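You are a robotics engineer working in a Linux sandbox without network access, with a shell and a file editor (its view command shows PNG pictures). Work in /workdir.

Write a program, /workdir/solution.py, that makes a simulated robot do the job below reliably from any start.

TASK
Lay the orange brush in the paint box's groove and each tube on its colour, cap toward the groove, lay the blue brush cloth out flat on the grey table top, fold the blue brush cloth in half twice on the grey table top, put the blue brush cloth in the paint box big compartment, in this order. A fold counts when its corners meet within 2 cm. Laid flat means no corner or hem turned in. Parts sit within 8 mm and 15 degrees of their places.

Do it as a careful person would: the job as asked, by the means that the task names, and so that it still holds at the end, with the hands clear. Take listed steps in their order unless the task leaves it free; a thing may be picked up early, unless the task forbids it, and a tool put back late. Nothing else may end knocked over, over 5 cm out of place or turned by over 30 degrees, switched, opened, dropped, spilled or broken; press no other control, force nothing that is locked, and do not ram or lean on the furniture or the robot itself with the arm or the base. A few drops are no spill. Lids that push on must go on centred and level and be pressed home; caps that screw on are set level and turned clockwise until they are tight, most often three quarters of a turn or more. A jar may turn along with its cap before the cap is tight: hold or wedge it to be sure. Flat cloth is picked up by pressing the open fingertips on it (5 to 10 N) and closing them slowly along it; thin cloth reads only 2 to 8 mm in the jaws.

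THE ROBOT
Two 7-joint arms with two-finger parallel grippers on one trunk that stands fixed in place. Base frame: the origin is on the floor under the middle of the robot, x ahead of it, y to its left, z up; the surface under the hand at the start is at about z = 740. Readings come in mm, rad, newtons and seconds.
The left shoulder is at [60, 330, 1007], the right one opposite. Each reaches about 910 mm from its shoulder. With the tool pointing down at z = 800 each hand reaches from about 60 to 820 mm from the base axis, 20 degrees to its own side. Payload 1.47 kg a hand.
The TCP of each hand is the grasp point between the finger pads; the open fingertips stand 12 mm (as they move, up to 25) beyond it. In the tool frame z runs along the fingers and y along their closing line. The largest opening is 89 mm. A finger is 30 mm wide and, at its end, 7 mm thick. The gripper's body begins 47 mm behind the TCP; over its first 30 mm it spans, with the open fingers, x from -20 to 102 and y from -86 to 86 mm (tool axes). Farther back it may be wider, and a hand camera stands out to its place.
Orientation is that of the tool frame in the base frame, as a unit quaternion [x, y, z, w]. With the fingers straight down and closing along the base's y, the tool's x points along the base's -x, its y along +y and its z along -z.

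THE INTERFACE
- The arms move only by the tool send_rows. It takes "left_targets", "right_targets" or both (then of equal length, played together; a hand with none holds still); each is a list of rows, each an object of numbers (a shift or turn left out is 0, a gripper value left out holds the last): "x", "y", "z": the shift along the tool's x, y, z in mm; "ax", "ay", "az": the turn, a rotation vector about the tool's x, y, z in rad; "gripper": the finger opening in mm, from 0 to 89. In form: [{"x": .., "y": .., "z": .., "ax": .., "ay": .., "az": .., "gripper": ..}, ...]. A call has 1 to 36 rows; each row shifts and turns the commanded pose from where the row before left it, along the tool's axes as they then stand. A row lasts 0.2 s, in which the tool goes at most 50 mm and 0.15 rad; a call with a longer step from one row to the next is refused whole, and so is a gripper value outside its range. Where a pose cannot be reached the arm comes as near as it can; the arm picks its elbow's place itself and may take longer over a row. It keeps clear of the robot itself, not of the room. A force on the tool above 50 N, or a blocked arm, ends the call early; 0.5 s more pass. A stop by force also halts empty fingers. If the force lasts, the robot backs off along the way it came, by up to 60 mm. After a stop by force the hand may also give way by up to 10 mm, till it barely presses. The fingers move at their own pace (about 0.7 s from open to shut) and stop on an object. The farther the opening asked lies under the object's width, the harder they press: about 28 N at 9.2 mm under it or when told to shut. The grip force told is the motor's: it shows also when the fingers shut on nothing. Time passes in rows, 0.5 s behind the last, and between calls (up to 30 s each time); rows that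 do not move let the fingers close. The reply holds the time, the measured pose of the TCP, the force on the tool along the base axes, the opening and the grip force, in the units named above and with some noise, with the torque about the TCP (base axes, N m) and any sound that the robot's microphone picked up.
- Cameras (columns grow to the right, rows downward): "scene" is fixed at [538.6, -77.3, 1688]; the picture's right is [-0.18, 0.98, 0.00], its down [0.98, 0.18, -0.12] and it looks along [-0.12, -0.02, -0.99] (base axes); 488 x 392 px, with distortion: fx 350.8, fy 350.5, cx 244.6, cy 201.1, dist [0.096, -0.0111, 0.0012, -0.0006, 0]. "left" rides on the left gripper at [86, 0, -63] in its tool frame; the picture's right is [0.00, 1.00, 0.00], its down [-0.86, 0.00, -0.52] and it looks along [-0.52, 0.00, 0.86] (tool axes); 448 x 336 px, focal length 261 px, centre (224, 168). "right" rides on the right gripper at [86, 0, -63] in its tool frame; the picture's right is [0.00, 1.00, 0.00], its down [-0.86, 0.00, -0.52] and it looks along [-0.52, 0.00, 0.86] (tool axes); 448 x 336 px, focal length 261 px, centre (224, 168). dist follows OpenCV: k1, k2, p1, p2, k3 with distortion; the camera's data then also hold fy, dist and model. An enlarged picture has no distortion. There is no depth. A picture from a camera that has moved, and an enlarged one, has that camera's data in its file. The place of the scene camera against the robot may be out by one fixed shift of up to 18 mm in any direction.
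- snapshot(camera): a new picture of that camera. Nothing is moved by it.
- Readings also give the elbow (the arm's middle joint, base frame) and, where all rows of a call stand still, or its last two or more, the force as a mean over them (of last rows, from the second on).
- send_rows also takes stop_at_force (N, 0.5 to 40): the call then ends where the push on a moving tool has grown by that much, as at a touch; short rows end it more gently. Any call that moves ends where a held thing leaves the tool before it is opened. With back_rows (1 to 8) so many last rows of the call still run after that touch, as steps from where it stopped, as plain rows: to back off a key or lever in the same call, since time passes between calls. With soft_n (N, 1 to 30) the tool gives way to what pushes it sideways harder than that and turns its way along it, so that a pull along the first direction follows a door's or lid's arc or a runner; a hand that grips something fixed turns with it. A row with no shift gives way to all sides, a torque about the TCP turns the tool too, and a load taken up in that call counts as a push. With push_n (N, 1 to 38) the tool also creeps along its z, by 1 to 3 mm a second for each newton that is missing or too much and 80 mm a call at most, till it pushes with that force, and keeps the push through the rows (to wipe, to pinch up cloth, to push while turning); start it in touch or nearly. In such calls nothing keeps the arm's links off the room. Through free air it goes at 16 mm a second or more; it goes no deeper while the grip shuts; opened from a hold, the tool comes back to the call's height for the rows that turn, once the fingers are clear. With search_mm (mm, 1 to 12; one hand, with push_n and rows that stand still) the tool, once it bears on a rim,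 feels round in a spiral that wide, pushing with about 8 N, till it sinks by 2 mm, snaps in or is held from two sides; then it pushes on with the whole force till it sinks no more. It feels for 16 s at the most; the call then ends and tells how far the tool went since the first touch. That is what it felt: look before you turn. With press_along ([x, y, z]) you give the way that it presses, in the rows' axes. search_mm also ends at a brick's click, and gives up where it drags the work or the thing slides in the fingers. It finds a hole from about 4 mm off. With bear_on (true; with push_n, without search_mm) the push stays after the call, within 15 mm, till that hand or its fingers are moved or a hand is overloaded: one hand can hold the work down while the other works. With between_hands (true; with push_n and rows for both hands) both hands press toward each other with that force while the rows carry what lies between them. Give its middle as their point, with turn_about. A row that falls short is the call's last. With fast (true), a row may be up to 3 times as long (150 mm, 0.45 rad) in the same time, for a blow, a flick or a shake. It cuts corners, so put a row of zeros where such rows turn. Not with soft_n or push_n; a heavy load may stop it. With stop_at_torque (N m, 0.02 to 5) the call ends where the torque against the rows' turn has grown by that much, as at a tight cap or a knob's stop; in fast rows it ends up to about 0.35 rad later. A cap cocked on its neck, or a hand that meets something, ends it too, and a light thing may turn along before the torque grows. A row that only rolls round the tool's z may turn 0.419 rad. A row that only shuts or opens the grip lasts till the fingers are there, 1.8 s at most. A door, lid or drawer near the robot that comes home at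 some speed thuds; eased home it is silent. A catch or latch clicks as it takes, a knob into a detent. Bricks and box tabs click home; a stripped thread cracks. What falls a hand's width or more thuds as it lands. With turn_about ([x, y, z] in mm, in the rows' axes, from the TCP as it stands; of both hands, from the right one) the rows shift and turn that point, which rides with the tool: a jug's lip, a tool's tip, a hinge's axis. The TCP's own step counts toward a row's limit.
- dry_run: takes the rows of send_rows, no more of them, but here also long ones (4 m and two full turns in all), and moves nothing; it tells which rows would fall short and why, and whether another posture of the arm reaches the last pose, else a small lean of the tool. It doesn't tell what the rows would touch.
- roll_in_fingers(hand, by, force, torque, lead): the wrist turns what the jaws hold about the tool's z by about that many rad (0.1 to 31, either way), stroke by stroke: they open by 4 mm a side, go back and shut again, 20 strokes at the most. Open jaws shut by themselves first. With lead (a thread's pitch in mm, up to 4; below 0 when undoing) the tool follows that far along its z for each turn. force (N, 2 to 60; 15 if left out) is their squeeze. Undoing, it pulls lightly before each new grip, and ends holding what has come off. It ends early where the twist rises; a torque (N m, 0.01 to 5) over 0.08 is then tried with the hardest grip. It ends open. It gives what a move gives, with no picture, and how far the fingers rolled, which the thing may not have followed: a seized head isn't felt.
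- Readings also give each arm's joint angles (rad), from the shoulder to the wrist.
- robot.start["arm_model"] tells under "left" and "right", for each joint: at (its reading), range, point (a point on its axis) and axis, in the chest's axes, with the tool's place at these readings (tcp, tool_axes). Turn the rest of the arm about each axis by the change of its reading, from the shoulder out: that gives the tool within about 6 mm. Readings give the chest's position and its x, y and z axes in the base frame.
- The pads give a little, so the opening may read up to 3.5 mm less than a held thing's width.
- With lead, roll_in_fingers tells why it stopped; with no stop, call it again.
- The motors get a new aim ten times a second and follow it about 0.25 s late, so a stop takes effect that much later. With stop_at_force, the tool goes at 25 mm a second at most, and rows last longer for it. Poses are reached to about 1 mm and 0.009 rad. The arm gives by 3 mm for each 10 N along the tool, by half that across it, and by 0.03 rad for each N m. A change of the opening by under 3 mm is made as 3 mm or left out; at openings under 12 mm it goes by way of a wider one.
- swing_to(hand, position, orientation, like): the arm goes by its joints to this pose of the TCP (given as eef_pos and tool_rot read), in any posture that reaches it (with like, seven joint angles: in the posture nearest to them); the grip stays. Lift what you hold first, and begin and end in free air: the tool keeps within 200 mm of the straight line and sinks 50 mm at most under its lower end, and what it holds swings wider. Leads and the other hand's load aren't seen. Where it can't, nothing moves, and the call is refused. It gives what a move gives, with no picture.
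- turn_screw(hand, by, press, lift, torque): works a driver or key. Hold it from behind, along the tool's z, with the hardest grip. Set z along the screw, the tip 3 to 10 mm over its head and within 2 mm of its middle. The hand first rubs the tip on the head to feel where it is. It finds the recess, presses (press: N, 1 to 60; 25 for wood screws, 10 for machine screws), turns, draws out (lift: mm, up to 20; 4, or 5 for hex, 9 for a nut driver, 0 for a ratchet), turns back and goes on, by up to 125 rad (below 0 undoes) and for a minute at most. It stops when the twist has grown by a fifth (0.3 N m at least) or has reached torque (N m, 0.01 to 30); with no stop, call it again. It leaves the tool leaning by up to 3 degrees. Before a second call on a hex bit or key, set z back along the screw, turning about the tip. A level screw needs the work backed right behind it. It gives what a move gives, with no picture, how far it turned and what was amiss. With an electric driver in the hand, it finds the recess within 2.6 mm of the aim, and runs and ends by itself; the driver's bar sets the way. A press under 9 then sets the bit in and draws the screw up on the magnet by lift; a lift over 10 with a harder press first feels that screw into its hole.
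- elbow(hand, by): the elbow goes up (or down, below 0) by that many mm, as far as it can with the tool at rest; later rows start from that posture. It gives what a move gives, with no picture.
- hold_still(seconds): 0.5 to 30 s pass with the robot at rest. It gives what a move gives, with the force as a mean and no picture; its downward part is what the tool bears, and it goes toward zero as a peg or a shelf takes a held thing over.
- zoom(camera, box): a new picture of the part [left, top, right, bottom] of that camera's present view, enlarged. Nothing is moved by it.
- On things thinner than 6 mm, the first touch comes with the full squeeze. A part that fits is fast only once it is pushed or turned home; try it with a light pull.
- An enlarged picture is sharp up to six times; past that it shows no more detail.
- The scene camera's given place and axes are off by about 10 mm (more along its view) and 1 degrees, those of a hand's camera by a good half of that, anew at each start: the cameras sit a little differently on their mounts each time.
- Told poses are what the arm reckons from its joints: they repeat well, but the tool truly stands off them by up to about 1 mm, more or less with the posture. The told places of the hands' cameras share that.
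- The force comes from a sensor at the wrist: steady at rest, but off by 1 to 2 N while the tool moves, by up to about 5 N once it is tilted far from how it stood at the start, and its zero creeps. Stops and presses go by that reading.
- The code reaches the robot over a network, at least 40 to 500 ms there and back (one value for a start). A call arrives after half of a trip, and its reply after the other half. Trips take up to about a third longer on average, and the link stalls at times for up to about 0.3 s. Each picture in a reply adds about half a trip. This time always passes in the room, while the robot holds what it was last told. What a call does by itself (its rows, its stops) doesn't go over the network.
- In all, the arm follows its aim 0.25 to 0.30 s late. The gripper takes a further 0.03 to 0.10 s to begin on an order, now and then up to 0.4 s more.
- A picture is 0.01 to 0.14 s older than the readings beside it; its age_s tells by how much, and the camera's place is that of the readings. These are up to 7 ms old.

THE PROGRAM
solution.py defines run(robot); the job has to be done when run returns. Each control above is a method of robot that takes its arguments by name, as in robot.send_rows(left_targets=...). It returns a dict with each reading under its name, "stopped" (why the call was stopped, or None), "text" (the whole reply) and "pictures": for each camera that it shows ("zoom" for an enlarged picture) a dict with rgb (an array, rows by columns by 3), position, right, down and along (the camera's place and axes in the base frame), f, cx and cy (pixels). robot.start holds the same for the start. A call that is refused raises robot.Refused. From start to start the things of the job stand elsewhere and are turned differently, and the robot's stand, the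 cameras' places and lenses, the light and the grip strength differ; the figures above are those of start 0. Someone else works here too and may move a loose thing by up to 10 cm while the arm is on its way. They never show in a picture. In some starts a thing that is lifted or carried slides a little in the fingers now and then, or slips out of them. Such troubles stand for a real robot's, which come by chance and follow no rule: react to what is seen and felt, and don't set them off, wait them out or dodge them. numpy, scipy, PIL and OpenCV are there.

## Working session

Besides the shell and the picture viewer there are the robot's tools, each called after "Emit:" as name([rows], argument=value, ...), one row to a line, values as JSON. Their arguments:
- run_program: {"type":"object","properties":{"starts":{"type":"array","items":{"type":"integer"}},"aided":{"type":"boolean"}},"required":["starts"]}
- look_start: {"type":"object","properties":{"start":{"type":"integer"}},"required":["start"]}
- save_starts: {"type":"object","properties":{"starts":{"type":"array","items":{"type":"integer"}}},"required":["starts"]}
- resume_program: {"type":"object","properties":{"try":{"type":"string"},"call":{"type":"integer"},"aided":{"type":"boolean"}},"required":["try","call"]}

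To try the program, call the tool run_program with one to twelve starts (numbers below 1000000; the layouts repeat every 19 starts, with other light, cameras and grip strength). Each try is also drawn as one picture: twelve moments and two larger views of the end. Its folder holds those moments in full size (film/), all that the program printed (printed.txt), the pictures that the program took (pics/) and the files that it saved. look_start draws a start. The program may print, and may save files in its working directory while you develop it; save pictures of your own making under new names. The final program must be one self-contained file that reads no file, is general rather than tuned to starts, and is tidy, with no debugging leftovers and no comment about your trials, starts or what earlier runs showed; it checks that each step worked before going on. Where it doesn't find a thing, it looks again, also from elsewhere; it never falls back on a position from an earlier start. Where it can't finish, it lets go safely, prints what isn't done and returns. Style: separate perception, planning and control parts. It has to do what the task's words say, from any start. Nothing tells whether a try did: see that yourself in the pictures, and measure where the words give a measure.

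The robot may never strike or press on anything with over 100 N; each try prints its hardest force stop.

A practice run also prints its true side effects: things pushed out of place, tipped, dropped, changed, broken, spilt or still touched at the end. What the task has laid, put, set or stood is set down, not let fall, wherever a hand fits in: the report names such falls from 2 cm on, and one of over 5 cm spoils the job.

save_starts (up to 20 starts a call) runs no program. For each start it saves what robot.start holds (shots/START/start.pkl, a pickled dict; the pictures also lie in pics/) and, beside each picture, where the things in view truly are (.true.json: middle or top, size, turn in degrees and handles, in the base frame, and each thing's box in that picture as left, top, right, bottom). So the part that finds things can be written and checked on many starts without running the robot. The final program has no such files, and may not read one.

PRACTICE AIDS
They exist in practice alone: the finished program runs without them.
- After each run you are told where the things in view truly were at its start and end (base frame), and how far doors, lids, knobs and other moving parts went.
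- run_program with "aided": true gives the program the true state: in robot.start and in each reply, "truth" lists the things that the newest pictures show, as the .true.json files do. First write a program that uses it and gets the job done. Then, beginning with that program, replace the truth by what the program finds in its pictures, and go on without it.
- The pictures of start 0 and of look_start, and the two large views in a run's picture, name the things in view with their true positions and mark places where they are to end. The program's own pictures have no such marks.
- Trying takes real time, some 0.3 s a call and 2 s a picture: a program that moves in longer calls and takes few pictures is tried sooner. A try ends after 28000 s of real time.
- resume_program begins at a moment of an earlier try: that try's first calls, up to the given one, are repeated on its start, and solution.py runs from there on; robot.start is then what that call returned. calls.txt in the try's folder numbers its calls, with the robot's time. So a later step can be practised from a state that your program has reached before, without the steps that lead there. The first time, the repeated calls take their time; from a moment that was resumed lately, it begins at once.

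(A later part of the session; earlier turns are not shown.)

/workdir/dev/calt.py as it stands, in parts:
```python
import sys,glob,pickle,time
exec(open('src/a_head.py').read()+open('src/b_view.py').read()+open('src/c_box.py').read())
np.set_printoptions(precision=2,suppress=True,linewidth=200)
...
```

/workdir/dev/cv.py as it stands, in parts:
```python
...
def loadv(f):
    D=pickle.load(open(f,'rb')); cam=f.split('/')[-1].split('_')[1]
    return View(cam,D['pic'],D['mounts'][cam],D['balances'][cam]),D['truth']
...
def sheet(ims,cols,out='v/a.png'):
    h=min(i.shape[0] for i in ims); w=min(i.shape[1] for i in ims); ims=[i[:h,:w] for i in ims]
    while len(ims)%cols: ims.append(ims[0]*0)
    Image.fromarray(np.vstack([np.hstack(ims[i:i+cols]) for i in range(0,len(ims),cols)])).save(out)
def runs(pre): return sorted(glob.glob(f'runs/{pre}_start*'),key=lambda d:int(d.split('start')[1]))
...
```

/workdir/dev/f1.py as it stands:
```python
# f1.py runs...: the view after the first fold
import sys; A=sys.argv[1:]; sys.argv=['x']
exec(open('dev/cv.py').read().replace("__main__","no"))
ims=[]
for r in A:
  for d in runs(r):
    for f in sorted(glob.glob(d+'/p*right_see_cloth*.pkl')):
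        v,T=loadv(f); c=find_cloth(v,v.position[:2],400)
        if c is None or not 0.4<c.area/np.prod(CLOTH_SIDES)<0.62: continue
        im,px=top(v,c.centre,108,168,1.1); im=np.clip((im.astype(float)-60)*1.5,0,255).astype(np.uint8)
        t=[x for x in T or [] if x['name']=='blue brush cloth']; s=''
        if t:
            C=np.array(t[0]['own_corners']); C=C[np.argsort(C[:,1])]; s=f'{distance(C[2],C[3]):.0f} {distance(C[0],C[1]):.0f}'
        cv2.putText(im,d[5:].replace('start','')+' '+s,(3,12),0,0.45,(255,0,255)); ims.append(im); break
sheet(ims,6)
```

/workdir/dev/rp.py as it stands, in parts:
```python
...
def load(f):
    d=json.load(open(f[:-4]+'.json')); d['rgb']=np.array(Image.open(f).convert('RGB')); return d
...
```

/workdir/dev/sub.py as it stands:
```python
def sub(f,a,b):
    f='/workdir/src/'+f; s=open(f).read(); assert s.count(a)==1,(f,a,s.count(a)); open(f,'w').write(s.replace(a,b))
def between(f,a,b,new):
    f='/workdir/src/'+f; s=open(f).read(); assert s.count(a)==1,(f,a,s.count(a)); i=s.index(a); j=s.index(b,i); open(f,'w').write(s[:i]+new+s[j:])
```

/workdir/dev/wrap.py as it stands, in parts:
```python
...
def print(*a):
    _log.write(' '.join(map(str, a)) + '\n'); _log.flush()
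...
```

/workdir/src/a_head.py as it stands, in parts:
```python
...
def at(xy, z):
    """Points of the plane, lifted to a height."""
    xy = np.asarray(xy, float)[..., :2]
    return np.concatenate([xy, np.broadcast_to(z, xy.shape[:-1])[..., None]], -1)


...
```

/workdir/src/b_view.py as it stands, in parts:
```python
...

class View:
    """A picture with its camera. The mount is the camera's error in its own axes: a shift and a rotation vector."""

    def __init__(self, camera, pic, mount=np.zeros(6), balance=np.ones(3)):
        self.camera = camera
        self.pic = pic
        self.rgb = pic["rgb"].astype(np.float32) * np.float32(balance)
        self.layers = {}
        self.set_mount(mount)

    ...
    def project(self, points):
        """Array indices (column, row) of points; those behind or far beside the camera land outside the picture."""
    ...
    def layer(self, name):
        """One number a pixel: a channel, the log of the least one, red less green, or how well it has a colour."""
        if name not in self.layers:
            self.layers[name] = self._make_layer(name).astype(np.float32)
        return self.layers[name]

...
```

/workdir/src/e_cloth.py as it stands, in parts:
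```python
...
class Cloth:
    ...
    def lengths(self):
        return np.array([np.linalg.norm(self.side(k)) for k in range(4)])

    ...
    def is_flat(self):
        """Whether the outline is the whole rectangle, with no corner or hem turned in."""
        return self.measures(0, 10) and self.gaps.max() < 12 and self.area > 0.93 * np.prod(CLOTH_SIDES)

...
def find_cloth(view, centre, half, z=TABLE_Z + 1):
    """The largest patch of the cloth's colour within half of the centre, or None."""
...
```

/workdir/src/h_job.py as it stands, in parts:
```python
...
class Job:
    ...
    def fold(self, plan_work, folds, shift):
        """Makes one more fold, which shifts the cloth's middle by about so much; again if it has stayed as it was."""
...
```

```bash
cd /workdir && cat dev/cv.py; python dev/f1.py 066; cp v/a.png v/b.png; ls runs/066_start368/p*cloth*; cat > dev/t1.py <<'EOF'
import sys; A=sys.argv[1:]; sys.argv=['x']
exec(open('dev/cv.py').read().replace("__main__","no"))
ims=[]
for f in A:
    v,T=loadv(f); ims+= [np.clip(v.rgb,0,255).astype(np.uint8)[...,::-1], cv2.cvtColor((v.layer('cloth')*255).astype(np.uint8),cv2.COLOR_GRAY2BGR)]
    print(f,v.rgb.shape)
cv2.imwrite('v/a.png',np.vstack([np.hstack(ims[i:i+4]) for i in range(0,len(ims),4)]))
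EOF
python dev/t1.py $(ls runs/066_start368/p*right_see_cloth* | tail -6)
```

```text
import sys,glob,pickle
exec(''.join(open(f).read() for f in sorted(glob.glob('src/[a-e]_*.py'))))
from PIL import Image
def loadv(f):
    D=pickle.load(open(f,'rb')); cam=f.split('/')[-1].split('_')[1]
    return View(cam,D['pic'],D['mounts'][cam],D['balances'][cam]),D['truth']
def top(v,c,hx,hy,res=1.0,z=743,gain=True):
    xs=np.arange(c[0]+hx,c[0]-hx,-res); ys=np.arange(c[1]+hy,c[1]-hy,-res)
    P=at(grid(xs,ys),z).reshape(len(xs),len(ys),3); uv=v.project(P).astype(np.float32)
    im=cv2.remap(v.rgb,uv[...,0],uv[...,1],cv2.INTER_CUBIC)
    return np.ascontiguousarray(np.clip(im,0,255).astype(np.uint8)),lambda p:(int((c[1]+hy-p[1])/res),int((c[0]+hx-p[0])/res))
def sheet(ims,cols,out='v/a.png'):
    h=min(i.shape[0] for i in ims); w=min(i.shape[1] for i in ims); ims=[i[:h,:w] for i in ims]
    while len(ims)%cols: ims.append(ims[0]*0)
    Image.fromarray(np.vstack([np.hstack(ims[i:i+cols]) for i in range(0,len(ims),cols)])).save(out)
def runs(pre): return sorted(glob.glob(f'runs/{pre}_start*'),key=lambda d:int(d.split('start')[1]))
if __name__=='__main__':
    # cv.py run glob index cols hx hy res
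    pre,g,k,cols,hx,hy,res=sys.argv[1:8]; ims=[]
    for d in runs(pre):
        fs=sorted(glob.glob(d+'/p*_'+g+'.pkl'))
        try: f=fs[int(k)]
        except IndexError: continue
        v,T=loadv(f); t=[x for x in T or [] if x['name']=='blue brush cloth']; c=find_cloth(v,v.position[:2],400)
        if c is None: continue
        im,px=top(v,c.centre,int(hx),int(hy),float(res))
        for p in c.corners: cv2.circle(im,px(p),2,(255,0,255),-1)
        for i,p in enumerate(t[0]['own_corners'] if t else []): cv2.circle(im,px(p),2,[(255,0,0),(0,160,0),(255,255,0),(0,0,0)][i],-1)
        cv2.putText(im,d.split('start')[1],(3,12),0,0.45,(255,0,255)); ims.append(im)
    sheet(ims,int(cols))
runs/066_start368/p020_left_see_cloth-uncover.pkl
runs/066_start368/p023_left_reach_cloth-slide_cloth-uncover.pkl
runs/066_start368/p024_right_reach_cloth-slide_cloth-uncover.pkl
runs/066_start368/p033_left_see_cloth-uncover.pkl
runs/066_start368/p122_left_see_cloth-lay_flat.pkl
runs/066_start368/p124_left_reach_cloth-slide_cloth-spread.pkl
runs/066_start368/p125_right_reach_cloth-slide_cloth-spread.pkl
runs/066_start368/p135_right_see_cloth-spread-lay_flat.pkl
runs/066_start368/p137_left_reach_cloth-slide_cloth-smooth.pkl
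runs/066_start368/p138_right_reach_cloth-slide_cloth-smooth.pkl
runs/066_start368/p147_right_see_cloth-smooth-lay_flat.pkl
runs/066_start368/p149_right_see_cloth-smooth-lay_flat.pkl
runs/066_start368/p152_left_reach_cloth-slide_cloth-spread.pkl
runs/066_start368/p153_right_reach_cloth-slide_cloth-spread.pkl
runs/066_start368/p156_left_see_cloth-reach_cloth-slide_cloth.pkl
runs/066_start368/p158_left_reach_cloth-slide_cloth-spread.pkl
runs/066_start368/p159_right_reach_cloth-slide_cloth-spread.pkl
runs/066_start368/p168_right_see_cloth-spread-smooth.pkl
runs/066_start368/p173_left_reach_cloth-handle_cloth-fold.pkl
runs/066_start368/p174_right_reach_cloth-handle_cloth-fold.pkl
runs/066_start368/p180_left_handle_cloth-fold.pkl
runs/066_start368/p181_right_handle_cloth-fold.pkl
runs/066_start368/p190_right_see_cloth-fold.pkl
runs/066_start368/p135_right_see_cloth-spread-lay_flat.pkl (336, 448, 3)
runs/066_start368/p147_right_see_cloth-smooth-lay_flat.pkl (336, 448, 3)
runs/066_start368/p149_right_see_cloth-smooth-lay_flat.pkl (336, 448, 3)
runs/066_start368/p168_right_see_cloth-spread-smooth.pkl (336, 448, 3)
runs/066_start368/p190_right_see_cloth-fold.pkl (336, 448, 3)Traceback (most recent call last):
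  File "/workdir/dev/t1.py", line 7, in <module>
    cv2.imwrite('v/a.png',np.vstack([np.hstack(ims[i:i+4]) for i in range(0,len(ims),4)]))
                          ~~~~~~~~~^^^^^^^^^^^^^^^^^^^^^^^^^^^^^^^^^^^^^^^^^^^^^^^^^^^^^^
    return _nx.concatenate(arrs, 0, dtype=dtype, casting=casting)
           ~~~~~~~~~~~~~~~^^^^^^^^^^^^^^^^^^^^^^^^^^^^^^^^^^^^^^^
ValueError: all the input array dimensions except for the concatenation axis must match exactly, but along dimension 1, the array at index 0 has size 1792 and the array at index 2 has size 896
```

View /workdir/v/a.png

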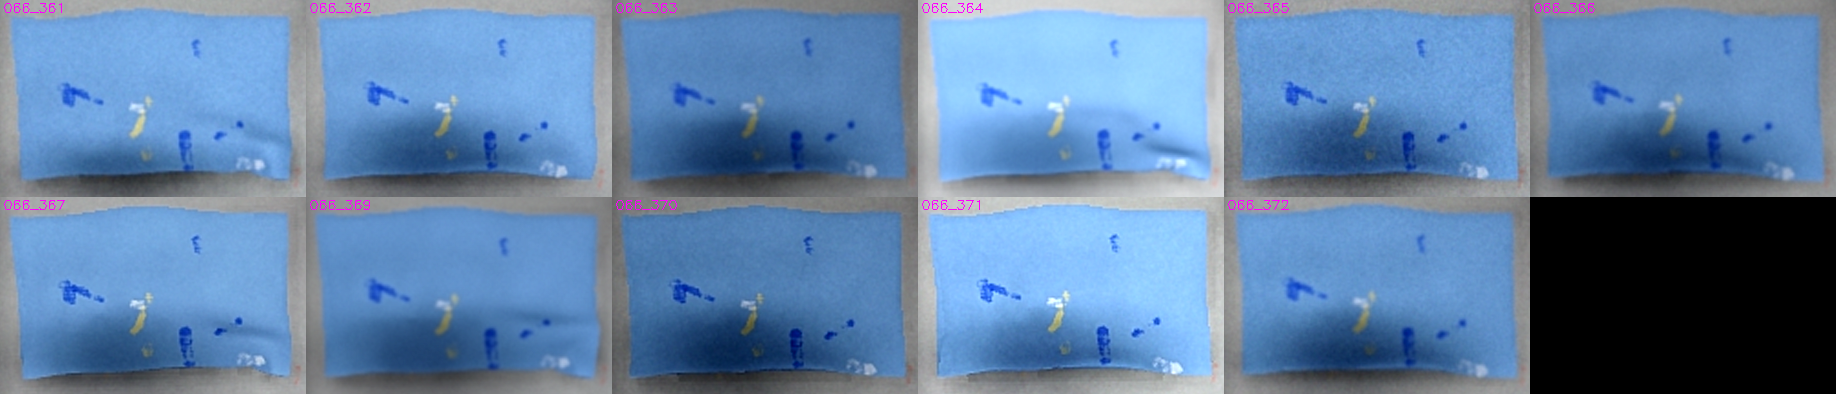

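View /workdir/v/b.png

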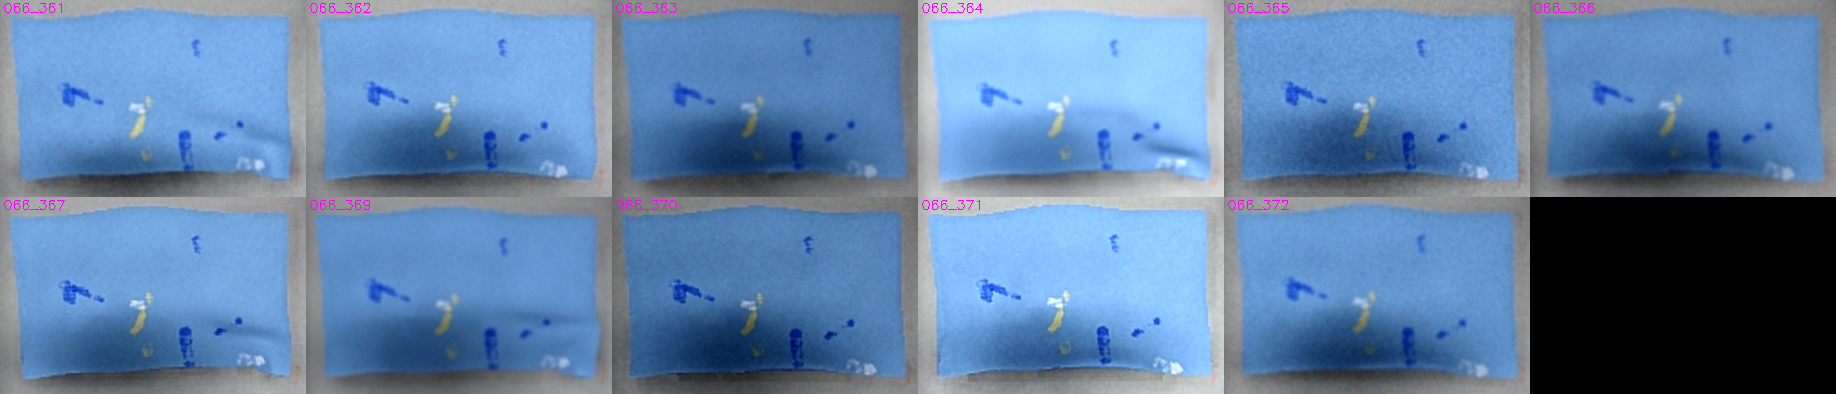

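```bash
cd /workdir && python dev/t1.py runs/066_start368/p135* runs/066_start368/p149* runs/066_start368/p168* runs/066_start368/p190*; python - <<'EOF'
import sys; sys.argv=['x']
exec(open('dev/cv.py').read().replace("__main__","no"))
v,T=loadv('runs/066_start368/p190_right_see_cloth-fold.pkl')
print(pickle.load(open('runs/066_start368/p190_right_see_cloth-fold.pkl','rb'))['balances'])
h,s,val=v.hsv
for x in (410,450,490,530,560):
    print(x,[ tuple(int(round(a[int(p[1]),int(p[0])]*k)) for a,k in ((h,1),(s,100),(val,1))) for p in v.project(at(np.array([[x,y] for y in (-30,-90,-150,-210,-280,-330)],float),741))])
EOF
```

```text
runs/066_start368/p135_right_see_cloth-spread-lay_flat.pkl (336, 448, 3)
runs/066_start368/p149_right_see_cloth-smooth-lay_flat.pkl (336, 448, 3)
runs/066_start368/p168_right_see_cloth-spread-smooth.pkl (336, 448, 3)
runs/066_start368/p190_right_see_cloth-fold.pkl (336, 448, 3)
{'left': array([1.06435215, 1.        , 0.98234284]), 'right': array([1.06362176, 1.        , 0.97402132]), 'scene': array([1.01515937, 1.        , 0.9955368 ])}
410 [(211, 37, 244), (213, 40, 199), (213, 40, 202), (211, 38, 242), (169, 7, 252), (192, 1, 237)]
450 [(209, 35, 247), (212, 39, 227), (204, 23, 207), (208, 34, 248), (202, 30, 248), (190, 1, 245)]
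490 [(196, 25, 248), (198, 27, 247), (194, 24, 248), (194, 25, 248), (187, 22, 248), (160, 0, 237)]
530 [(198, 27, 248), (199, 26, 247), (193, 25, 247), (201, 32, 238), (185, 21, 248), (148, 0, 232)]
560 [(196, 25, 247), (194, 25, 247), (189, 22, 248), (188, 23, 248), (187, 21, 248), (51, 1, 222)]
```

View /workdir/v/a.png

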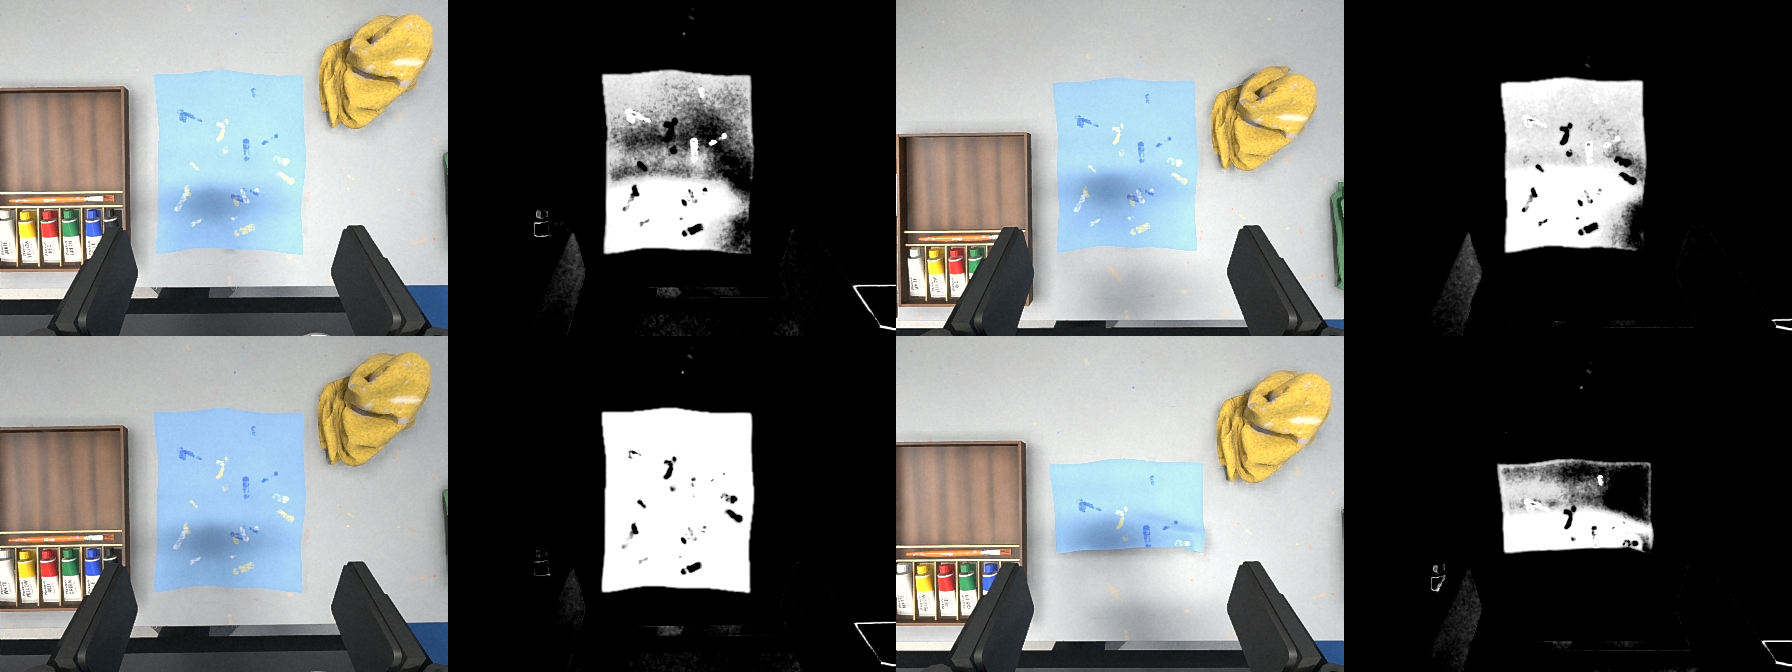

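```bash
cd /workdir && python - <<'EOF'
exec(open('/workdir/dev/sub.py').read())
sub('b_view.py','''class View:''','''def unclipped(rgb):
    """The picture with the blue that an overexposed camera has cut off; without it, light blue would pass for cyan."""
    red, green, blue = cv2.split(rgb.astype(np.float32))
    return np.dstack([red, green, np.where(blue > 240, np.maximum(blue, 2 * green - red), blue)])


class View:''')
sub('b_view.py','pic["rgb"].astype(np.float32) * np.float32(balance)','unclipped(pic["rgb"]) * np.float32(balance)')
EOF
python - <<'EOF'
import sys; sys.argv=['x']
exec(open('dev/cv.py').read().replace("__main__","no"))
for f in sorted(glob.glob('runs/066_start368/p*right_see_cloth*')):
    v,T=loadv(f); c=find_cloth(v,v.position[:2],400); print(f[-30:],c.corners.round().astype(int).tolist(),c.lengths.round(),c.is_flat())
ims=[]
for d in runs('066'):
    fs=sorted(glob.glob(d+'/p*right_reach_cloth-handle_cloth-fold.pkl'))
    for f in fs[1:3]:
        v,T=loadv(f); im=np.clip((v.rgb[40:260,60:390]-30)*1.3,0,255).astype(np.uint8).copy(); cv2.putText(im,d[-3:]+' '+f.split('/p')[1][:3],(3,12),0,0.45,(255,0,255)); ims.append(im)
sheet(ims,5)
EOF
```

```text
_see_cloth-spread-lay_flat.pkl [[281, -5], [281, -304], [640, -301], [644, -3]] [300. 359. 299. 364.] True
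_see_cloth-smooth-lay_flat.pkl [[357, -6], [369, -304], [725, -302], [720, 2]] [298. 356. 304. 363.] False
_see_cloth-smooth-lay_flat.pkl [[358, -6], [363, -305], [724, -300], [722, 3]] [300. 361. 303. 365.] True
ht_see_cloth-spread-smooth.pkl [[281, 0], [281, -300], [642, -306], [646, -3]] [300. 360. 303. 365.] True
/p190_right_see_cloth-fold.pkl [[393, -14], [402, -314], [576, -307], [570, 2]] [300. 174. 309. 177.] False
```

View /workdir/v/a.png

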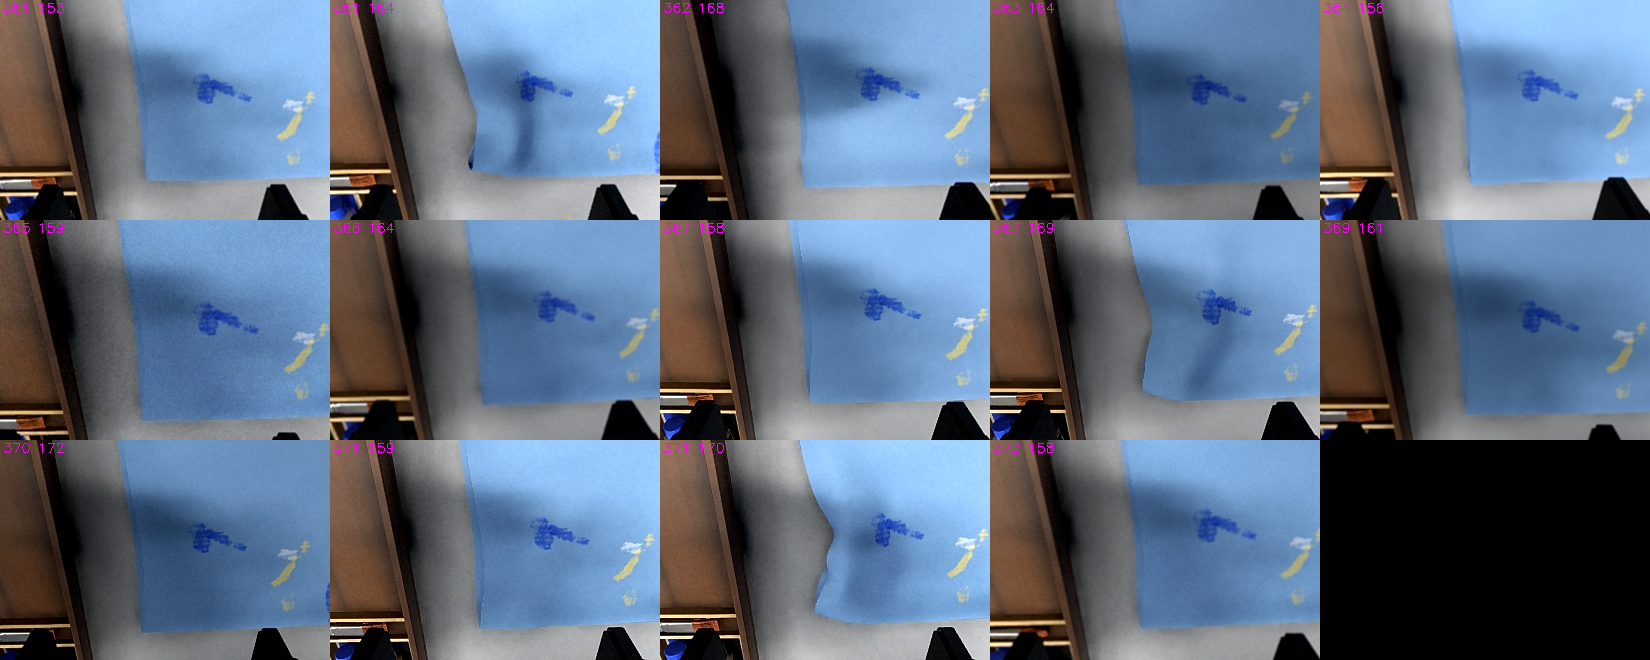

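```bash
cd /workdir && for s in 361 367 371 362 364 369 370; do echo == $s; awk '/PINCH right/{n++} n==1' runs/066_start$s/log.txt | grep -A6 "PIC right reach_cloth" | grep -E "pinch" | cut -c1-130; done; cat dev/mk.py dev/xn.py dev/inl.py
```

```text
== 361
[154] t=358.4 move/pinch/handle_cloth r [479.6, -124.1, 800.4] F=[0.0, 0.0, 0.1] o=62.8 j=[-0.2  0.3  0.6]
[155] t=359.6 move/pinch/handle_cloth r [479.9, -124.9, 769.9] F=[0.2, -0.1, -0.1] o=62.8 j=[-0.1  0.4  0.6]
[156] t=361.2 grip/pinch/handle_cloth r [480.4, -124.1, 761.0] F=[-4.6, -0.9, 11.8] o=64.3 j=[-0.1  0.4  0.5]
[157] t=363.8 pinch/handle_cloth/fold r [482.4, -149.4, 766.7] F=[-0.9, 2.7, 9.1] o=12.4 j=[-0.1  0.4  0.5]
[158] t=366.2 pinch/handle_cloth/fold r [480.2, -153.1, 777.5] F=[0.2, 0.0, -0.1] o=12.0 j=[-0.1  0.3  0.6]
== 367
[159] t=376.0 move/pinch/handle_cloth r [480.2, -22.7, 800.1] F=[0.3, 0.8, 0.0] o=62.9 j=[ 0.7  0.4 -0. ]
[160] t=377.3 move/pinch/handle_cloth r [480.3, -22.4, 768.7] F=[0.1, 0.2, 0.2] o=62.9 j=[ 0.7  0.5 -0. ]
[161] t=379.0 grip/pinch/handle_cloth r [480.7, -22.0, 760.8] F=[-2.0, -0.8, 9.4] o=63.6 j=[ 0.7  0.5 -0. ]
[162] t=381.7 pinch/handle_cloth/fold r [482.3, -46.3, 766.1] F=[0.0, 3.5, 9.1] o=12.7 j=[ 0.7  0.5 -0.1]
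[163] t=384.2 pinch/handle_cloth/fold r [480.9, -50.6, 776.7] F=[0.0, 0.5, 0.2] o=12.7 j=[ 0.7  0.4 -0.1]
== 371
[160] t=389.5 move/pinch/handle_cloth r [480.3, -22.8, 799.0] F=[0.0, 0.0, -0.3] o=62.9 j=[0.6 0.4 0.1]
[161] t=390.8 move/pinch/handle_cloth r [481.3, -22.5, 768.5] F=[0.0, 0.1, -0.2] o=62.9 j=[0.6 0.5 0.1]
[162] t=392.5 grip/pinch/handle_cloth r [481.5, -21.9, 761.2] F=[-2.4, -1.3, 9.2] o=63.6 j=[0.6 0.5 0.1]
[163] t=395.2 pinch/handle_cloth/fold r [483.0, -46.9, 766.7] F=[0.2, 2.9, 8.1] o=11.5 j=[0.6 0.5 0. ]
[164] t=397.7 pinch/handle_cloth/fold r [481.2, -51.1, 776.0] F=[0.1, -0.1, -0.5] o=11.5 j=[0.6 0.4 0. ]
== 362
[169] t=436.8 move/pinch/handle_cloth r [481.8, -24.5, 798.5] F=[-0.5, 0.4, -0.1] o=62.7 j=[ 1.2  1.4 -1.5]
[170] t=438.2 move/pinch/handle_cloth r [481.7, -24.6, 767.9] F=[-0.3, 0.2, -0.1] o=62.7 j=[ 1.2  1.5 -1.5]
[171] t=440.2 grip/pinch/handle_cloth r [481.8, -24.3, 761.4] F=[-2.4, -0.4, 10.6] o=64.1 j=[ 1.2  1.5 -1.5]
[172] t=443.3 pinch/handle_cloth/fold r [482.4, -49.9, 766.6] F=[-1.0, 3.3, 8.5] o=7.3 j=[ 1.2  1.5 -1.5]
[173] t=446.0 pinch/handle_cloth/fold r [481.9, -52.6, 778.2] F=[-0.7, 0.4, -0.1] o=6.4 j=[ 1.2  1.4 -1.5]
== 364
[157] t=402.4 move/pinch/handle_cloth r [478.6, 23.7, 799.3] F=[-0.1, 0.2, 0.0] o=62.8 j=[0.6 0.5 0.1]
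[158] t=403.8 move/pinch/handle_cloth r [479.1, 23.6, 768.3] F=[-0.3, 0.2, 0.0] o=62.8 j=[0.6 0.6 0.1]
[159] t=405.6 grip/pinch/handle_cloth r [479.3, 24.1, 761.1] F=[-3.4, -1.7, 9.7] o=64.0 j=[0.6 0.6 0.1]
[160] t=408.8 pinch/handle_cloth/fold r [481.5, -0.7, 766.5] F=[0.4, 3.0, 8.2] o=7.2 j=[0.6 0.5 0.1]
[161] t=411.5 pinch/handle_cloth/fold r [479.6, -4.5, 776.2] F=[0.0, 0.1, 0.0] o=6.4 j=[0.6 0.5 0.1]
== 369
[162] t=371.4 move/pinch/handle_cloth r [480.4, 30.3, 799.6] F=[0.0, -0.2, 0.6] o=62.6 j=[0.6 0.5 0.1]
[163] t=372.7 move/pinch/handle_cloth r [480.2, 29.6, 768.2] F=[-0.4, 0.5, 0.0] o=62.6 j=[0.6 0.6 0.1]
[164] t=374.3 grip/pinch/handle_cloth r [480.9, 30.5, 761.1] F=[-3.7, -2.0, 10.7] o=64.1 j=[0.6 0.6 0.1]
[165] t=377.5 pinch/handle_cloth/fold r [482.4, 5.5, 766.3] F=[-0.4, 2.0, 8.2] o=3.6 j=[0.6 0.5 0.1]
[166] t=379.9 pinch/handle_cloth/fold r [480.1, 2.5, 775.6] F=[-0.1, 0.0, 0.1] o=3.2 j=[0.6 0.5 0.1]
== 370
[173] t=395.9 move/pinch/handle_cloth r [484.7, -21.0, 800.0] F=[0.1, -0.2, -0.2] o=62.9 j=[0.6 0.4 0.1]
[174] t=397.1 move/pinch/handle_cloth r [484.4, -20.8, 768.7] F=[-0.1, 0.0, 0.0] o=62.9 j=[0.6 0.5 0.1]
[175] t=398.7 grip/pinch/handle_cloth r [484.8, -20.3, 761.4] F=[-2.9, -1.2, 10.4] o=63.9 j=[0.6 0.5 0.1]
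[176] t=401.5 pinch/handle_cloth/fold r [486.2, -44.7, 766.7] F=[-1.6, 2.9, 10.5] o=6.8 j=[0.6 0.5 0. ]
[177] t=403.9 pinch/handle_cloth/fold r [484.3, -49.3, 776.2] F=[0.2, 0.1, -0.5] o=5.9 j=[0.6 0.4 0.1]
# mk.py rundir  (variant code on stdin): builds solution.py that resumes with that run's calibration
import sys,glob,pickle,re,subprocess,numpy as np
d=sys.argv[1]; D=pickle.load(open(sorted(glob.glob(f'runs/{d}/p*.pkl'))[-1],'rb'))
lay=[l for l in open(f'runs/{d}/log.txt') if l.startswith(('LAYOUT','CAL'))][-1]
m=re.match(r'[A-Z]+ \[ *([\d.]+) +([\d.]+) *\] (\S+)',lay)
code=f'''
def setup(robot):
    job = Job(robot); job.box = Place(({m[1]}, {m[2]}), math.radians({m[3]})); job.slots = dict(black=0, blue=1, green=2, red=3, yellow=4, white=5)
    job.eyes.mounts.update({{k: np.array(v) for k, v in { {k:v.tolist() for k,v in D['mounts'].items()} }.items()}})
    job.eyes.balances.update({{k: np.array(v) for k, v in { {k:v.tolist() for k,v in D['balances'].items()} }.items()}})
    return job
'''
open('dev/xcur.py','w').write(code+''.join(open(f).read() for f in sys.argv[2:])+sys.stdin.read())
subprocess.run(['dev/build.sh','dev/xcur.py'],stdout=subprocess.DEVNULL)
def quad_idx(C):
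    C = np.array(C, float)[:, :2]; o = np.argsort(C[:, 0]); return np.r_[o[:2][np.argsort(-C[o[:2], 1])], o[2:][np.argsort(C[o[2:], 1])]]
def resume(robot):
    job = setup(robot); v = job.eyes.look('right'); job.cloth = find_cloth(v, v.position[:2], 400); return job
def rep(job, tag):
    t = _true('blue brush cloth'); C = np.array(t['own_corners'], float); C = C[np.argsort(C[:, 2], kind='stable')]
    print('RES', tag, *[','.join(str(int(x)) for x in (p - C[0]).round()) for p in C[1:]], f'max {max(distance(a, b) for a in C for b in C):.0f}', 'len', job.cloth.lengths.round().astype(int).tolist(), 'top', t['top_z'], t['lies_open'])
def put(job, **k):
    job.see_box(); job.handle_cloth(lambda c: carry_to_box(c, job.box, **k)); job.see_cloth("left", job.box.to_base((COMPARTMENT_U, 0))); rep(job, f'box {k}')
    print('RES in', (job.box.to_own(job.cloth.corners) - (COMPARTMENT_U, 0)).round().astype(int).tolist())
def fold2(job, **k):
    job.handle_cloth(second_fold); job.see_cloth("right", job.cloth.centre - (0, 70)); rep(job, f'f2 {k}')
def sh(job, tag, h):
    job.eyes.look(h); t = _true('blue brush cloth')
    if t is None: job.eyes.look('scene'); t = _true('blue brush cloth')
    if t is None: print('RES', tag, 'none'); return
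    C = np.array(t['own_corners'], float)
    if not hasattr(job, 'order'): job.order = np.argsort(C[:, 2], kind='stable')
    C = C[job.order]
    print('RES', tag, f'o{job.arms.opening(h):.1f}', *[','.join(str(int(x)) for x in (p - C[0]).round()) for p in C[1:]], f'm{max(distance(a, b) for a in C for b in C):.0f}')
def drag(job, h, hem, inward, bite, gap, force, stations, near_yaw, out=None, step=14):
    """stations: (u, v, up, turn, lean) of the held point, u from the compartment's middle"""
    A = job.arms; held = hem + inward * (bite - 3); p = Pinch(h, held, inward, jaw_yaw(inward, near_yaw), bite + gap, True, force, 1.0)
    A.hover({h: p.pose(p.opening).at_height(HOVER_Z, p.opening)}); sh(job, 'pre', h); A.pinch({h: p}, 0); sh(job, 'up', h)
    u0, v0 = job.box.to_own(held) - (COMPARTMENT_U, 0)
    def P(u, v, up, turn=0.0, lean=0.0, opening=None, on=0.0):
        d = heading(angle_of(inward) + turn)
        return tip_pose(h, job.box.to_base((COMPARTMENT_U + u, v)) - d * on, TABLE_Z + up, p.yaw + turn, opening or 8, d * lean, opening)
    S = stations(u0, v0)
    for k, s in enumerate(S):
        A.go(h, P(*s), step=step); sh(job, f's{k}', h)
    u, v, up, turn, lean = S[-1]
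    out = out or ((3, 0, 1, 14), (10, 1, 1, 30), (22, 6, 0.8, 45), (36, 25, 0.4, 45), (36, 100, 0, 45))
    A.go(h, *[P(u, v, up + z, turn, lean * l, o, on) for on, z, l, o in out], step=12)
    job.see_cloth("left", job.box.to_base((COMPARTMENT_U, 0))); sh(job, f'end {job.cloth.lengths.round().astype(int).tolist()}', 'left')
def spine(job, along=0.5): c = job.cloth; return c.corners[FAR_LEFT] + c.side(FAR_LEFT) * along, left_of(unit(c.side(FAR_LEFT)))
def spine_drag(job, bite, gap, force, up, along=0.5, h='right', **k):
    drag(job, h, *spine(job, along), bite, gap, force, lambda u, v: [(u * 0.7, v + 60, up, 0, 0), (0, -190, up, 0, 0), (0, -60, up, 0, 0), (0, 85 - bite, up, 0, 0), (0, 115 - bite, 18, 0, 0.2)], SIDE[h] * PI, **k)

def stepwise(job, work, step=14, outstep=12):
    (h, w), = work.items(); A = job.arms
    A.hover({h: w.pinch.pose(w.pinch.opening).at_height(HOVER_Z, OPEN)}, twist=0.9); sh(job, 'pre', h)
    A.pinch({h: w.pinch}, 0); sh(job, 'up', h)
    for k, p in enumerate(w.way): A.go(h, p, step=step); sh(job, f'w{k}', h)
    for k, ps in enumerate((w.out[:2], w.out[2:])): A.go(h, *ps, step=outstep); sh(job, f'o{k}', h)
    job.see_cloth("left", job.box.to_base((COMPARTMENT_U, 0))); rep(job, 'box {}')
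    print('RES in', (job.box.to_own(job.cloth.corners) - (COMPARTMENT_U, 0)).round().astype(int).tolist())

def peek(job, xy, tag, hand='right', yaw=0.0, lean=0.45, dist=150):
    """oblique close picture of a table point; camera comes from the side opposite to heading(yaw)"""
    pose = Pose((0, 0, 0), wrist_yaw(hand, xy, yaw), heading(yaw) * lean, OPEN)
    along = pose.axes @ np.array([-0.52, 0, 0.86]); up = pose.axes @ np.array([0.86, 0, 0.52])
    pose.p = at(xy, TABLE_Z + 5) - dist * unit(along + 0.25 * up) - pose.axes @ CAMERA_IN_TOOL
    if pose.p[2] < TABLE_Z + 60: print('RES low', pose.p); pose.p[2] = TABLE_Z + 60
    job.arms.hover({hand: pose}); v = job.eyes.look(hand); cv2.imwrite(f'peek_{tag}.png', v.pic['rgb'][..., ::-1])
    t = _true('blue brush cloth'); print('RES peek', tag, t and t['top_z'])
def patx(job, xy, force=8, hand='right', yaw=-PI):
    A = job.arms; A.hover({hand: air_pose(hand, xy, HOVER_Z, yaw, 0)})
    A.go(hand, tip_pose(hand, xy, TABLE_Z + 35, yaw, 0, opening=0), step=25); A.go(hand, tip_pose(hand, xy, TABLE_Z + 6, yaw, 0, opening=0), step=8)
    A.grip([hand], [0] * 8, push_n=force); A.go(hand, A.aims[hand].raised(30), A.aims[hand].raised(90), step=12)
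def spy_zoom(job, xy, tag, half=62):
    if not hasattr(job, 'sv'): job.sv = job.eyes.look('scene')
    c, r = job.sv.project(at(xy, TABLE_Z)); W, H = job.sv.rgb.shape[1::-1]
    z = job.arms.robot.zoom(camera='scene', box=[int(max(c - half, 0)), int(max(r - half, 0)), int(min(c + half, W)), int(min(r + half, H))])['pictures']['zoom']
    v = View('scene', z); P = at(grid(np.arange(xy[0] + 150, xy[0] - 120, -1), np.arange(xy[1] + 135, xy[1] - 135, -1)), 750).reshape(270, 270, 3); uv = v.project(P).astype(np.float32)
    cv2.imwrite(f'peek_{tag}.png', np.clip(cv2.remap(v.rgb, uv[..., 0], uv[..., 1], cv2.INTER_CUBIC), 0, 255).astype(np.uint8)[..., ::-1])
def carry3(cloth, box, stations, bite=65.0):
    corner, tip = cloth.corners[NEAR_LEFT], cloth.corners[FAR_RIGHT]
    inward = unit(tip - corner); held = corner + (bite - 3) * inward
    lying = Place(cloth.centre, angle_of(cloth.side(NEAR_RIGHT) - cloth.side(FAR_LEFT)))
    (u0, v0), (u1, v1) = box.to_own(held), lying.to_own(held) + (COMPARTMENT_U + 6, 5)
    turn = wrap(box.yaw - lying.yaw)
    hand = min(HANDS, key=lambda hand: max(distance(p, SHOULDER[hand][:2]) for p in (held, box.to_base((u1, v1)))))
    yaw = jaw_yaw(inward, wrist_middle(hand, box.to_base((u0, v0 / 2))))
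    pinch = Pinch(hand, held, inward, yaw, opening=bite + 8, at_edge=True, force=12, reads=(3.2, OPEN))
    def pose(u, v, up, twist, lean=0.0, opening=None, on=0.0):
        back = heading(angle_of(inward) + turn + twist)
        return tip_pose(hand, box.to_base((u, v)) - on * back, TABLE_Z + up, yaw + turn + twist, opening or 8, 0.2 * lean * back, opening)
    S = stations(u0, v0, u1, v1); u, v, z, tw, _ = S[-1]
    return {hand: Handling(pinch, [pose(*s) for s in S], [pose(u, v, z + up, tw, lean, opening, on) for on, up, lean, opening in WAY_OUT])}
def watched(job, work, step=14):
    (h, w), = work.items(); A = job.arms
    A.hover({h: w.pinch.pose(w.pinch.opening).at_height(HOVER_Z, OPEN)}, twist=0.9)
    A.pinch({h: w.pinch}, 0)
    for k, p in enumerate(w.way):
        A.go(h, p, step=step); spy_zoom(job, p.p[:2] + (20, -60), f'{k}'); t = _true('blue brush cloth')
        if t: print('RES', f'w{k}', round(math.degrees(angle_of(np.mean(t['own_corners'], 0)[:2] - p.p[:2])) + 40))
    A.go(h, *w.out, step=12)
    c = job.see_cloth("left", job.box.to_base((COMPARTMENT_U, 0))); rep(job, 'box {}'); spy_zoom(job, c.centre - (15, 0), 'z')
    print('RES in', (job.box.to_own(job.cloth.corners) - (COMPARTMENT_U, 0)).round().astype(int).tolist())
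def carry4(cloth, box, stations, bite=65.0):
    corner, tip = cloth.corners[NEAR_LEFT], cloth.corners[FAR_RIGHT]
    inward = unit(tip - corner); held = corner + (bite - 3) * inward
    lying = Place(cloth.centre, angle_of(cloth.side(NEAR_RIGHT) - cloth.side(FAR_LEFT)))
    (u0, v0), (u1, v1) = box.to_own(held), (COMPARTMENT_U, 0) - left_of(lying.to_own(held))
    turn = wrap(box.yaw - lying.yaw)
    hand = min(HANDS, key=lambda hand: max(distance(p, SHOULDER[hand][:2]) for p in (held, box.to_base((u1, v1)))))
    yaw = jaw_yaw(inward, wrist_middle(hand, box.to_base((u0, v0 / 2))) + PI / 4)
    pinch = Pinch(hand, held, inward, yaw, opening=bite + 8, at_edge=True, force=12, reads=(3.2, OPEN))
    def pose(u, v, up, twist, lean=0.0, opening=None, on=0.0):
        back = heading(angle_of(inward) + turn + twist)
        return tip_pose(hand, box.to_base((u, v)) - on * back, TABLE_Z + up, yaw + turn + twist, opening or 8, 0.2 * lean * back, opening)
    S = stations(u0, v0, u1, v1); u, v, z, tw, _ = S[-1]
    return {hand: Handling(pinch, [pose(*s) for s in S], [pose(u, v, z + up, tw, lean, opening, on) for on, up, lean, opening in WAY_OUT])}
def rep_in(job):
    C = job.box.to_own(job.cloth.corners) - (COMPARTMENT_U, 0); print('RES in', C.round().astype(int).tolist())
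def shot(job, tag, h='right'):
    v = job.eyes.look(h); cv2.imwrite(f'peek_{tag}.png', v.pic['rgb'][..., ::-1]); t = _true('blue brush cloth')
    print('RES', tag, job.arms.opening('right'), t and t['own_corners'], t and t['top_z'])
def hem_share(job, cloth):
    v = job.eyes.look('right'); out = []
    for ins in (5, 10, 15):
        P = at([cloth.inside(FAR_LEFT, s, ins) for s in range(20, 165, 10)], TABLE_Z + 1)
        out.append(''.join('-' if not ok else ('#' if c > 0.5 else ('d' if g < 45 else '.')) for ok, c, g in zip(v.sees(P), v.sample('cloth', P), v.sample('G', P))))
    print('RES hem', *out)
def put_back(p, out=22, lean=0.4):
    def pose(on, up, l, opening=None):
        return tip_pose(p.hand, p.held - (out + on) * p.inward, TABLE_Z + 8 + up, p.yaw, opening or 6, lean * l * p.inward, opening)
    return [pose(-12, 16, 0.5), pose(0, 0, 1)] + [pose(*s) for s in WAY_OUT]
def cloth_from(job, path):
    """the cloth as an earlier picture showed it"""
    D = pickle.load(open(path, 'rb')); v = job.eyes.view('right', D['pic']); job.cloth = find_cloth(v, v.position[:2], 400)
def zshot(job, tag, h, box=(124, 130, 324, 280)):
    z = job.arms.robot.zoom(camera=h, box=list(box))['pictures']['zoom']; cv2.imwrite(f'peek_{tag}.png', cv2.resize(z['rgb'], (448, 336))[..., ::-1])
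# inl.py picture.pkl: prints code that rebuilds the cloth's corners as seen there
import sys; A=sys.argv[1:]; sys.argv=['x']
exec(open('dev/cv.py').read().replace("__main__","no"))
v,T=loadv(A[0]); c=find_cloth(v,v.position[:2],400)
print(f"def known(job):\n    c = job.cloth = Cloth.__new__(Cloth); c.corners = np.array({c.corners.tolist()}); c.centre = c.corners.mean(0); return job\n")
```

```bash
cd /workdir && ls runs | awk -F_ '{printf "%s ", $0}' | tr ' ' '\n' | awk -F_ '$1>="044" && $1<="064"' | tr '\n' ' '; echo; for d in runs/049* runs/05[0-4]*; do echo "== $d"; grep -hE "RES|PINCH" $d/log.txt 2>/dev/null | cut -c1-110 | head -7; done 2>/dev/null | head -150; ls dev
```

```text
044_start314 044_start315 044_start316 044_start317 044_start318 044_start319 044_start320 044_start321 044_start322 044_start323 045_start316 046_start314 047_start314 048_start324 048_start325 048_start326 048_start327 048_start328 048_start329 048_start330 048_start331 049_start328 050_start328 051_start328 052_start328 053_start326 054_start332 054_start333 054_start334 054_start335 054_start336 054_start337 055_start342 055_start343 055_start344 055_start345 055_start346 055_start347 055_start348 055_start349 055_start350 055_start360 056_start348 057_start347 058_start348 059_start315 059_start343 059_start347 059_start348 060_start348 061_start348 062_start348 063_start348 064_start348 
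== runs/049_start328
RES 0 12.7 [[560.0, 5.0, 741.0], [572.0, -294.0, 741.0], [574.0, -294.0, 743.0], [550.0, 1.0, 743.0]]
RES 1 13.3 [[555.0, 1.0, 741.0], [572.0, -294.0, 741.0], [574.0, -294.0, 743.0], [545.0, -3.0, 745.0]]
RES 2 13.3 [[571.0, 8.0, 741.0], [572.0, -294.0, 741.0], [574.0, -294.0, 743.0], [527.0, -6.0, 752.0]]
RES 3 13.3 [[571.0, 8.0, 741.0], [572.0, -294.0, 741.0], [574.0, -294.0, 743.0], [527.0, -6.0, 751.0]]
== runs/050_start328
RES 0 62.4 [[564.0, 8.0, 741.0], [572.0, -294.0, 741.0], [574.0, -294.0, 743.0], [558.0, 6.0, 743.0]] 766.0
RES 1 62.4 [[564.0, 8.0, 741.0], [572.0, -294.0, 741.0], [574.0, -294.0, 743.0], [558.0, 6.0, 743.0]] 766.0
RES 2 88.8 [[564.0, 8.0, 741.0], [572.0, -294.0, 741.0], [574.0, -294.0, 743.0], [558.0, 6.0, 743.0]] 766.0
PINCH right 0 11.6
RES 3 11.6 [[554.0, 2.0, 741.0], [571.0, -292.0, 741.0], [573.0, -292.0, 743.0], [543.0, 1.0, 753.0]] 780.0
RES 4 11.6 [[542.0, -19.0, 764.0], [571.0, -292.0, 741.0], [573.0, -292.0, 743.0], [532.0, -21.0, 783.0]] 821.
RES 5 88.8 [[584.0, -285.0, 746.0], [571.0, -292.0, 741.0], [573.0, -292.0, 743.0], [574.0, -293.0, 744.0]] 77
== runs/051_start328
RES 0 12.7 [[542.0, -19.0, 761.0], [572.0, -294.0, 741.0], [574.0, -294.0, 743.0], [525.0, -22.0, 775.0]] 824.
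RES hem ....#.......... ...####........ .#######.......
RES 1 44.9 [[569.0, 12.0, 741.0], [571.0, -292.0, 741.0], [577.0, -281.0, 743.0], [555.0, 18.0, 741.0]] 759.0
RES 2 88.4 [[569.0, 12.0, 741.0], [571.0, -292.0, 741.0], [577.0, -281.0, 743.0], [555.0, 18.0, 741.0]] 759.0
RES 3 88.4 [[569.0, 12.0, 741.0], [571.0, -292.0, 741.0], [577.0, -281.0, 743.0], [555.0, 18.0, 741.0]] 759.0
PINCH right 0 3.6
RES 4 3.2 [[531.0, -10.0, 778.0], [571.0, -288.0, 741.0], [577.0, -276.0, 743.0], [529.0, -3.0, 779.0]] 811.0
== runs/052_start328
RES 0 62.4 [[564.0, 7.0, 741.0], [572.0, -294.0, 741.0], [574.0, -294.0, 743.0], [558.0, 6.0, 743.0]] 766.0
RES 1 88.8 [[567.0, 6.0, 741.0], [572.0, -295.0, 741.0], [574.0, -295.0, 743.0], [565.0, 5.0, 743.0]] 759.0
RES 2 88.8 [[567.0, 6.0, 741.0], [572.0, -295.0, 741.0], [574.0, -295.0, 743.0], [565.0, 5.0, 743.0]] 759.0
PINCH right 0 6.4
RES 3 6.4 [[551.0, 3.0, 741.0], [572.0, -295.0, 741.0], [574.0, -295.0, 743.0], [548.0, 1.0, 745.0]] 774.0
RES 4 6.0 [[537.0, -58.0, 813.0], [572.0, -295.0, 741.0], [574.0, -295.0, 743.0], [537.0, -56.0, 825.0]] 861.0
RES 5 88.8 [[579.0, -287.0, 746.0], [572.0, -295.0, 741.0], [574.0, -295.0, 743.0], [572.0, -298.0, 744.0]] 77
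== runs/053_start326
RES 0 88.9 [[363.0, 49.0, 741.0], [360.0, -253.0, 741.0], [722.0, -253.0, 741.0], [724.0, 46.0, 741.0]] 745.0
RES flat True
RES flat True
RES 1 88.9 [[284.0, 48.0, 741.0], [284.0, -250.0, 741.0], [646.0, -252.0, 741.0], [646.0, 49.0, 741.0]] 744.0
== runs/054_start332
== runs/054_start333
== runs/054_start334
== runs/054_start335
== runs/054_start336
== runs/054_start337
both.sh
brt.py
build.sh
bv.py
calt.py
cl.py
cl.sh
clv.py
cs.py
cv.py
e1.py
e10.py
e11.py
e12.py
e13.py
e14.py
e2.py
e3.py
e4.py
e5.py
e6.py
e7.py
e8.py
e9.py
end.py
ev.py
f1.py
hem.py
hem2.py
hvt.py
inl.py
l.sh
last.sh
lib0.py
lib1.py
lib2.py
lib3.py
mk.py
mont.py
partt.py
pe.py
pk.py
plant.py
pp.py
pt2.py
pv.py
r.sh
rp.py
rs.py
rv.py
s.sh
sd.py
starts.py
stt.py
sub.py
sum.sh
sv.py
t.py
t1.py
tv.py
util.py
wcache.py
wev.py
wrap.py
wrap120.py
wrep.py
x1.py
x10.py
x11.py
x12.py
x13.py
x2.py
x4.py
x5.py
x6.py
x7.py
x8.py
x9.py
xc.py
xcur.py
xk.py
xlib.py
xm.py
xn.py
xq.py
xr.py
```

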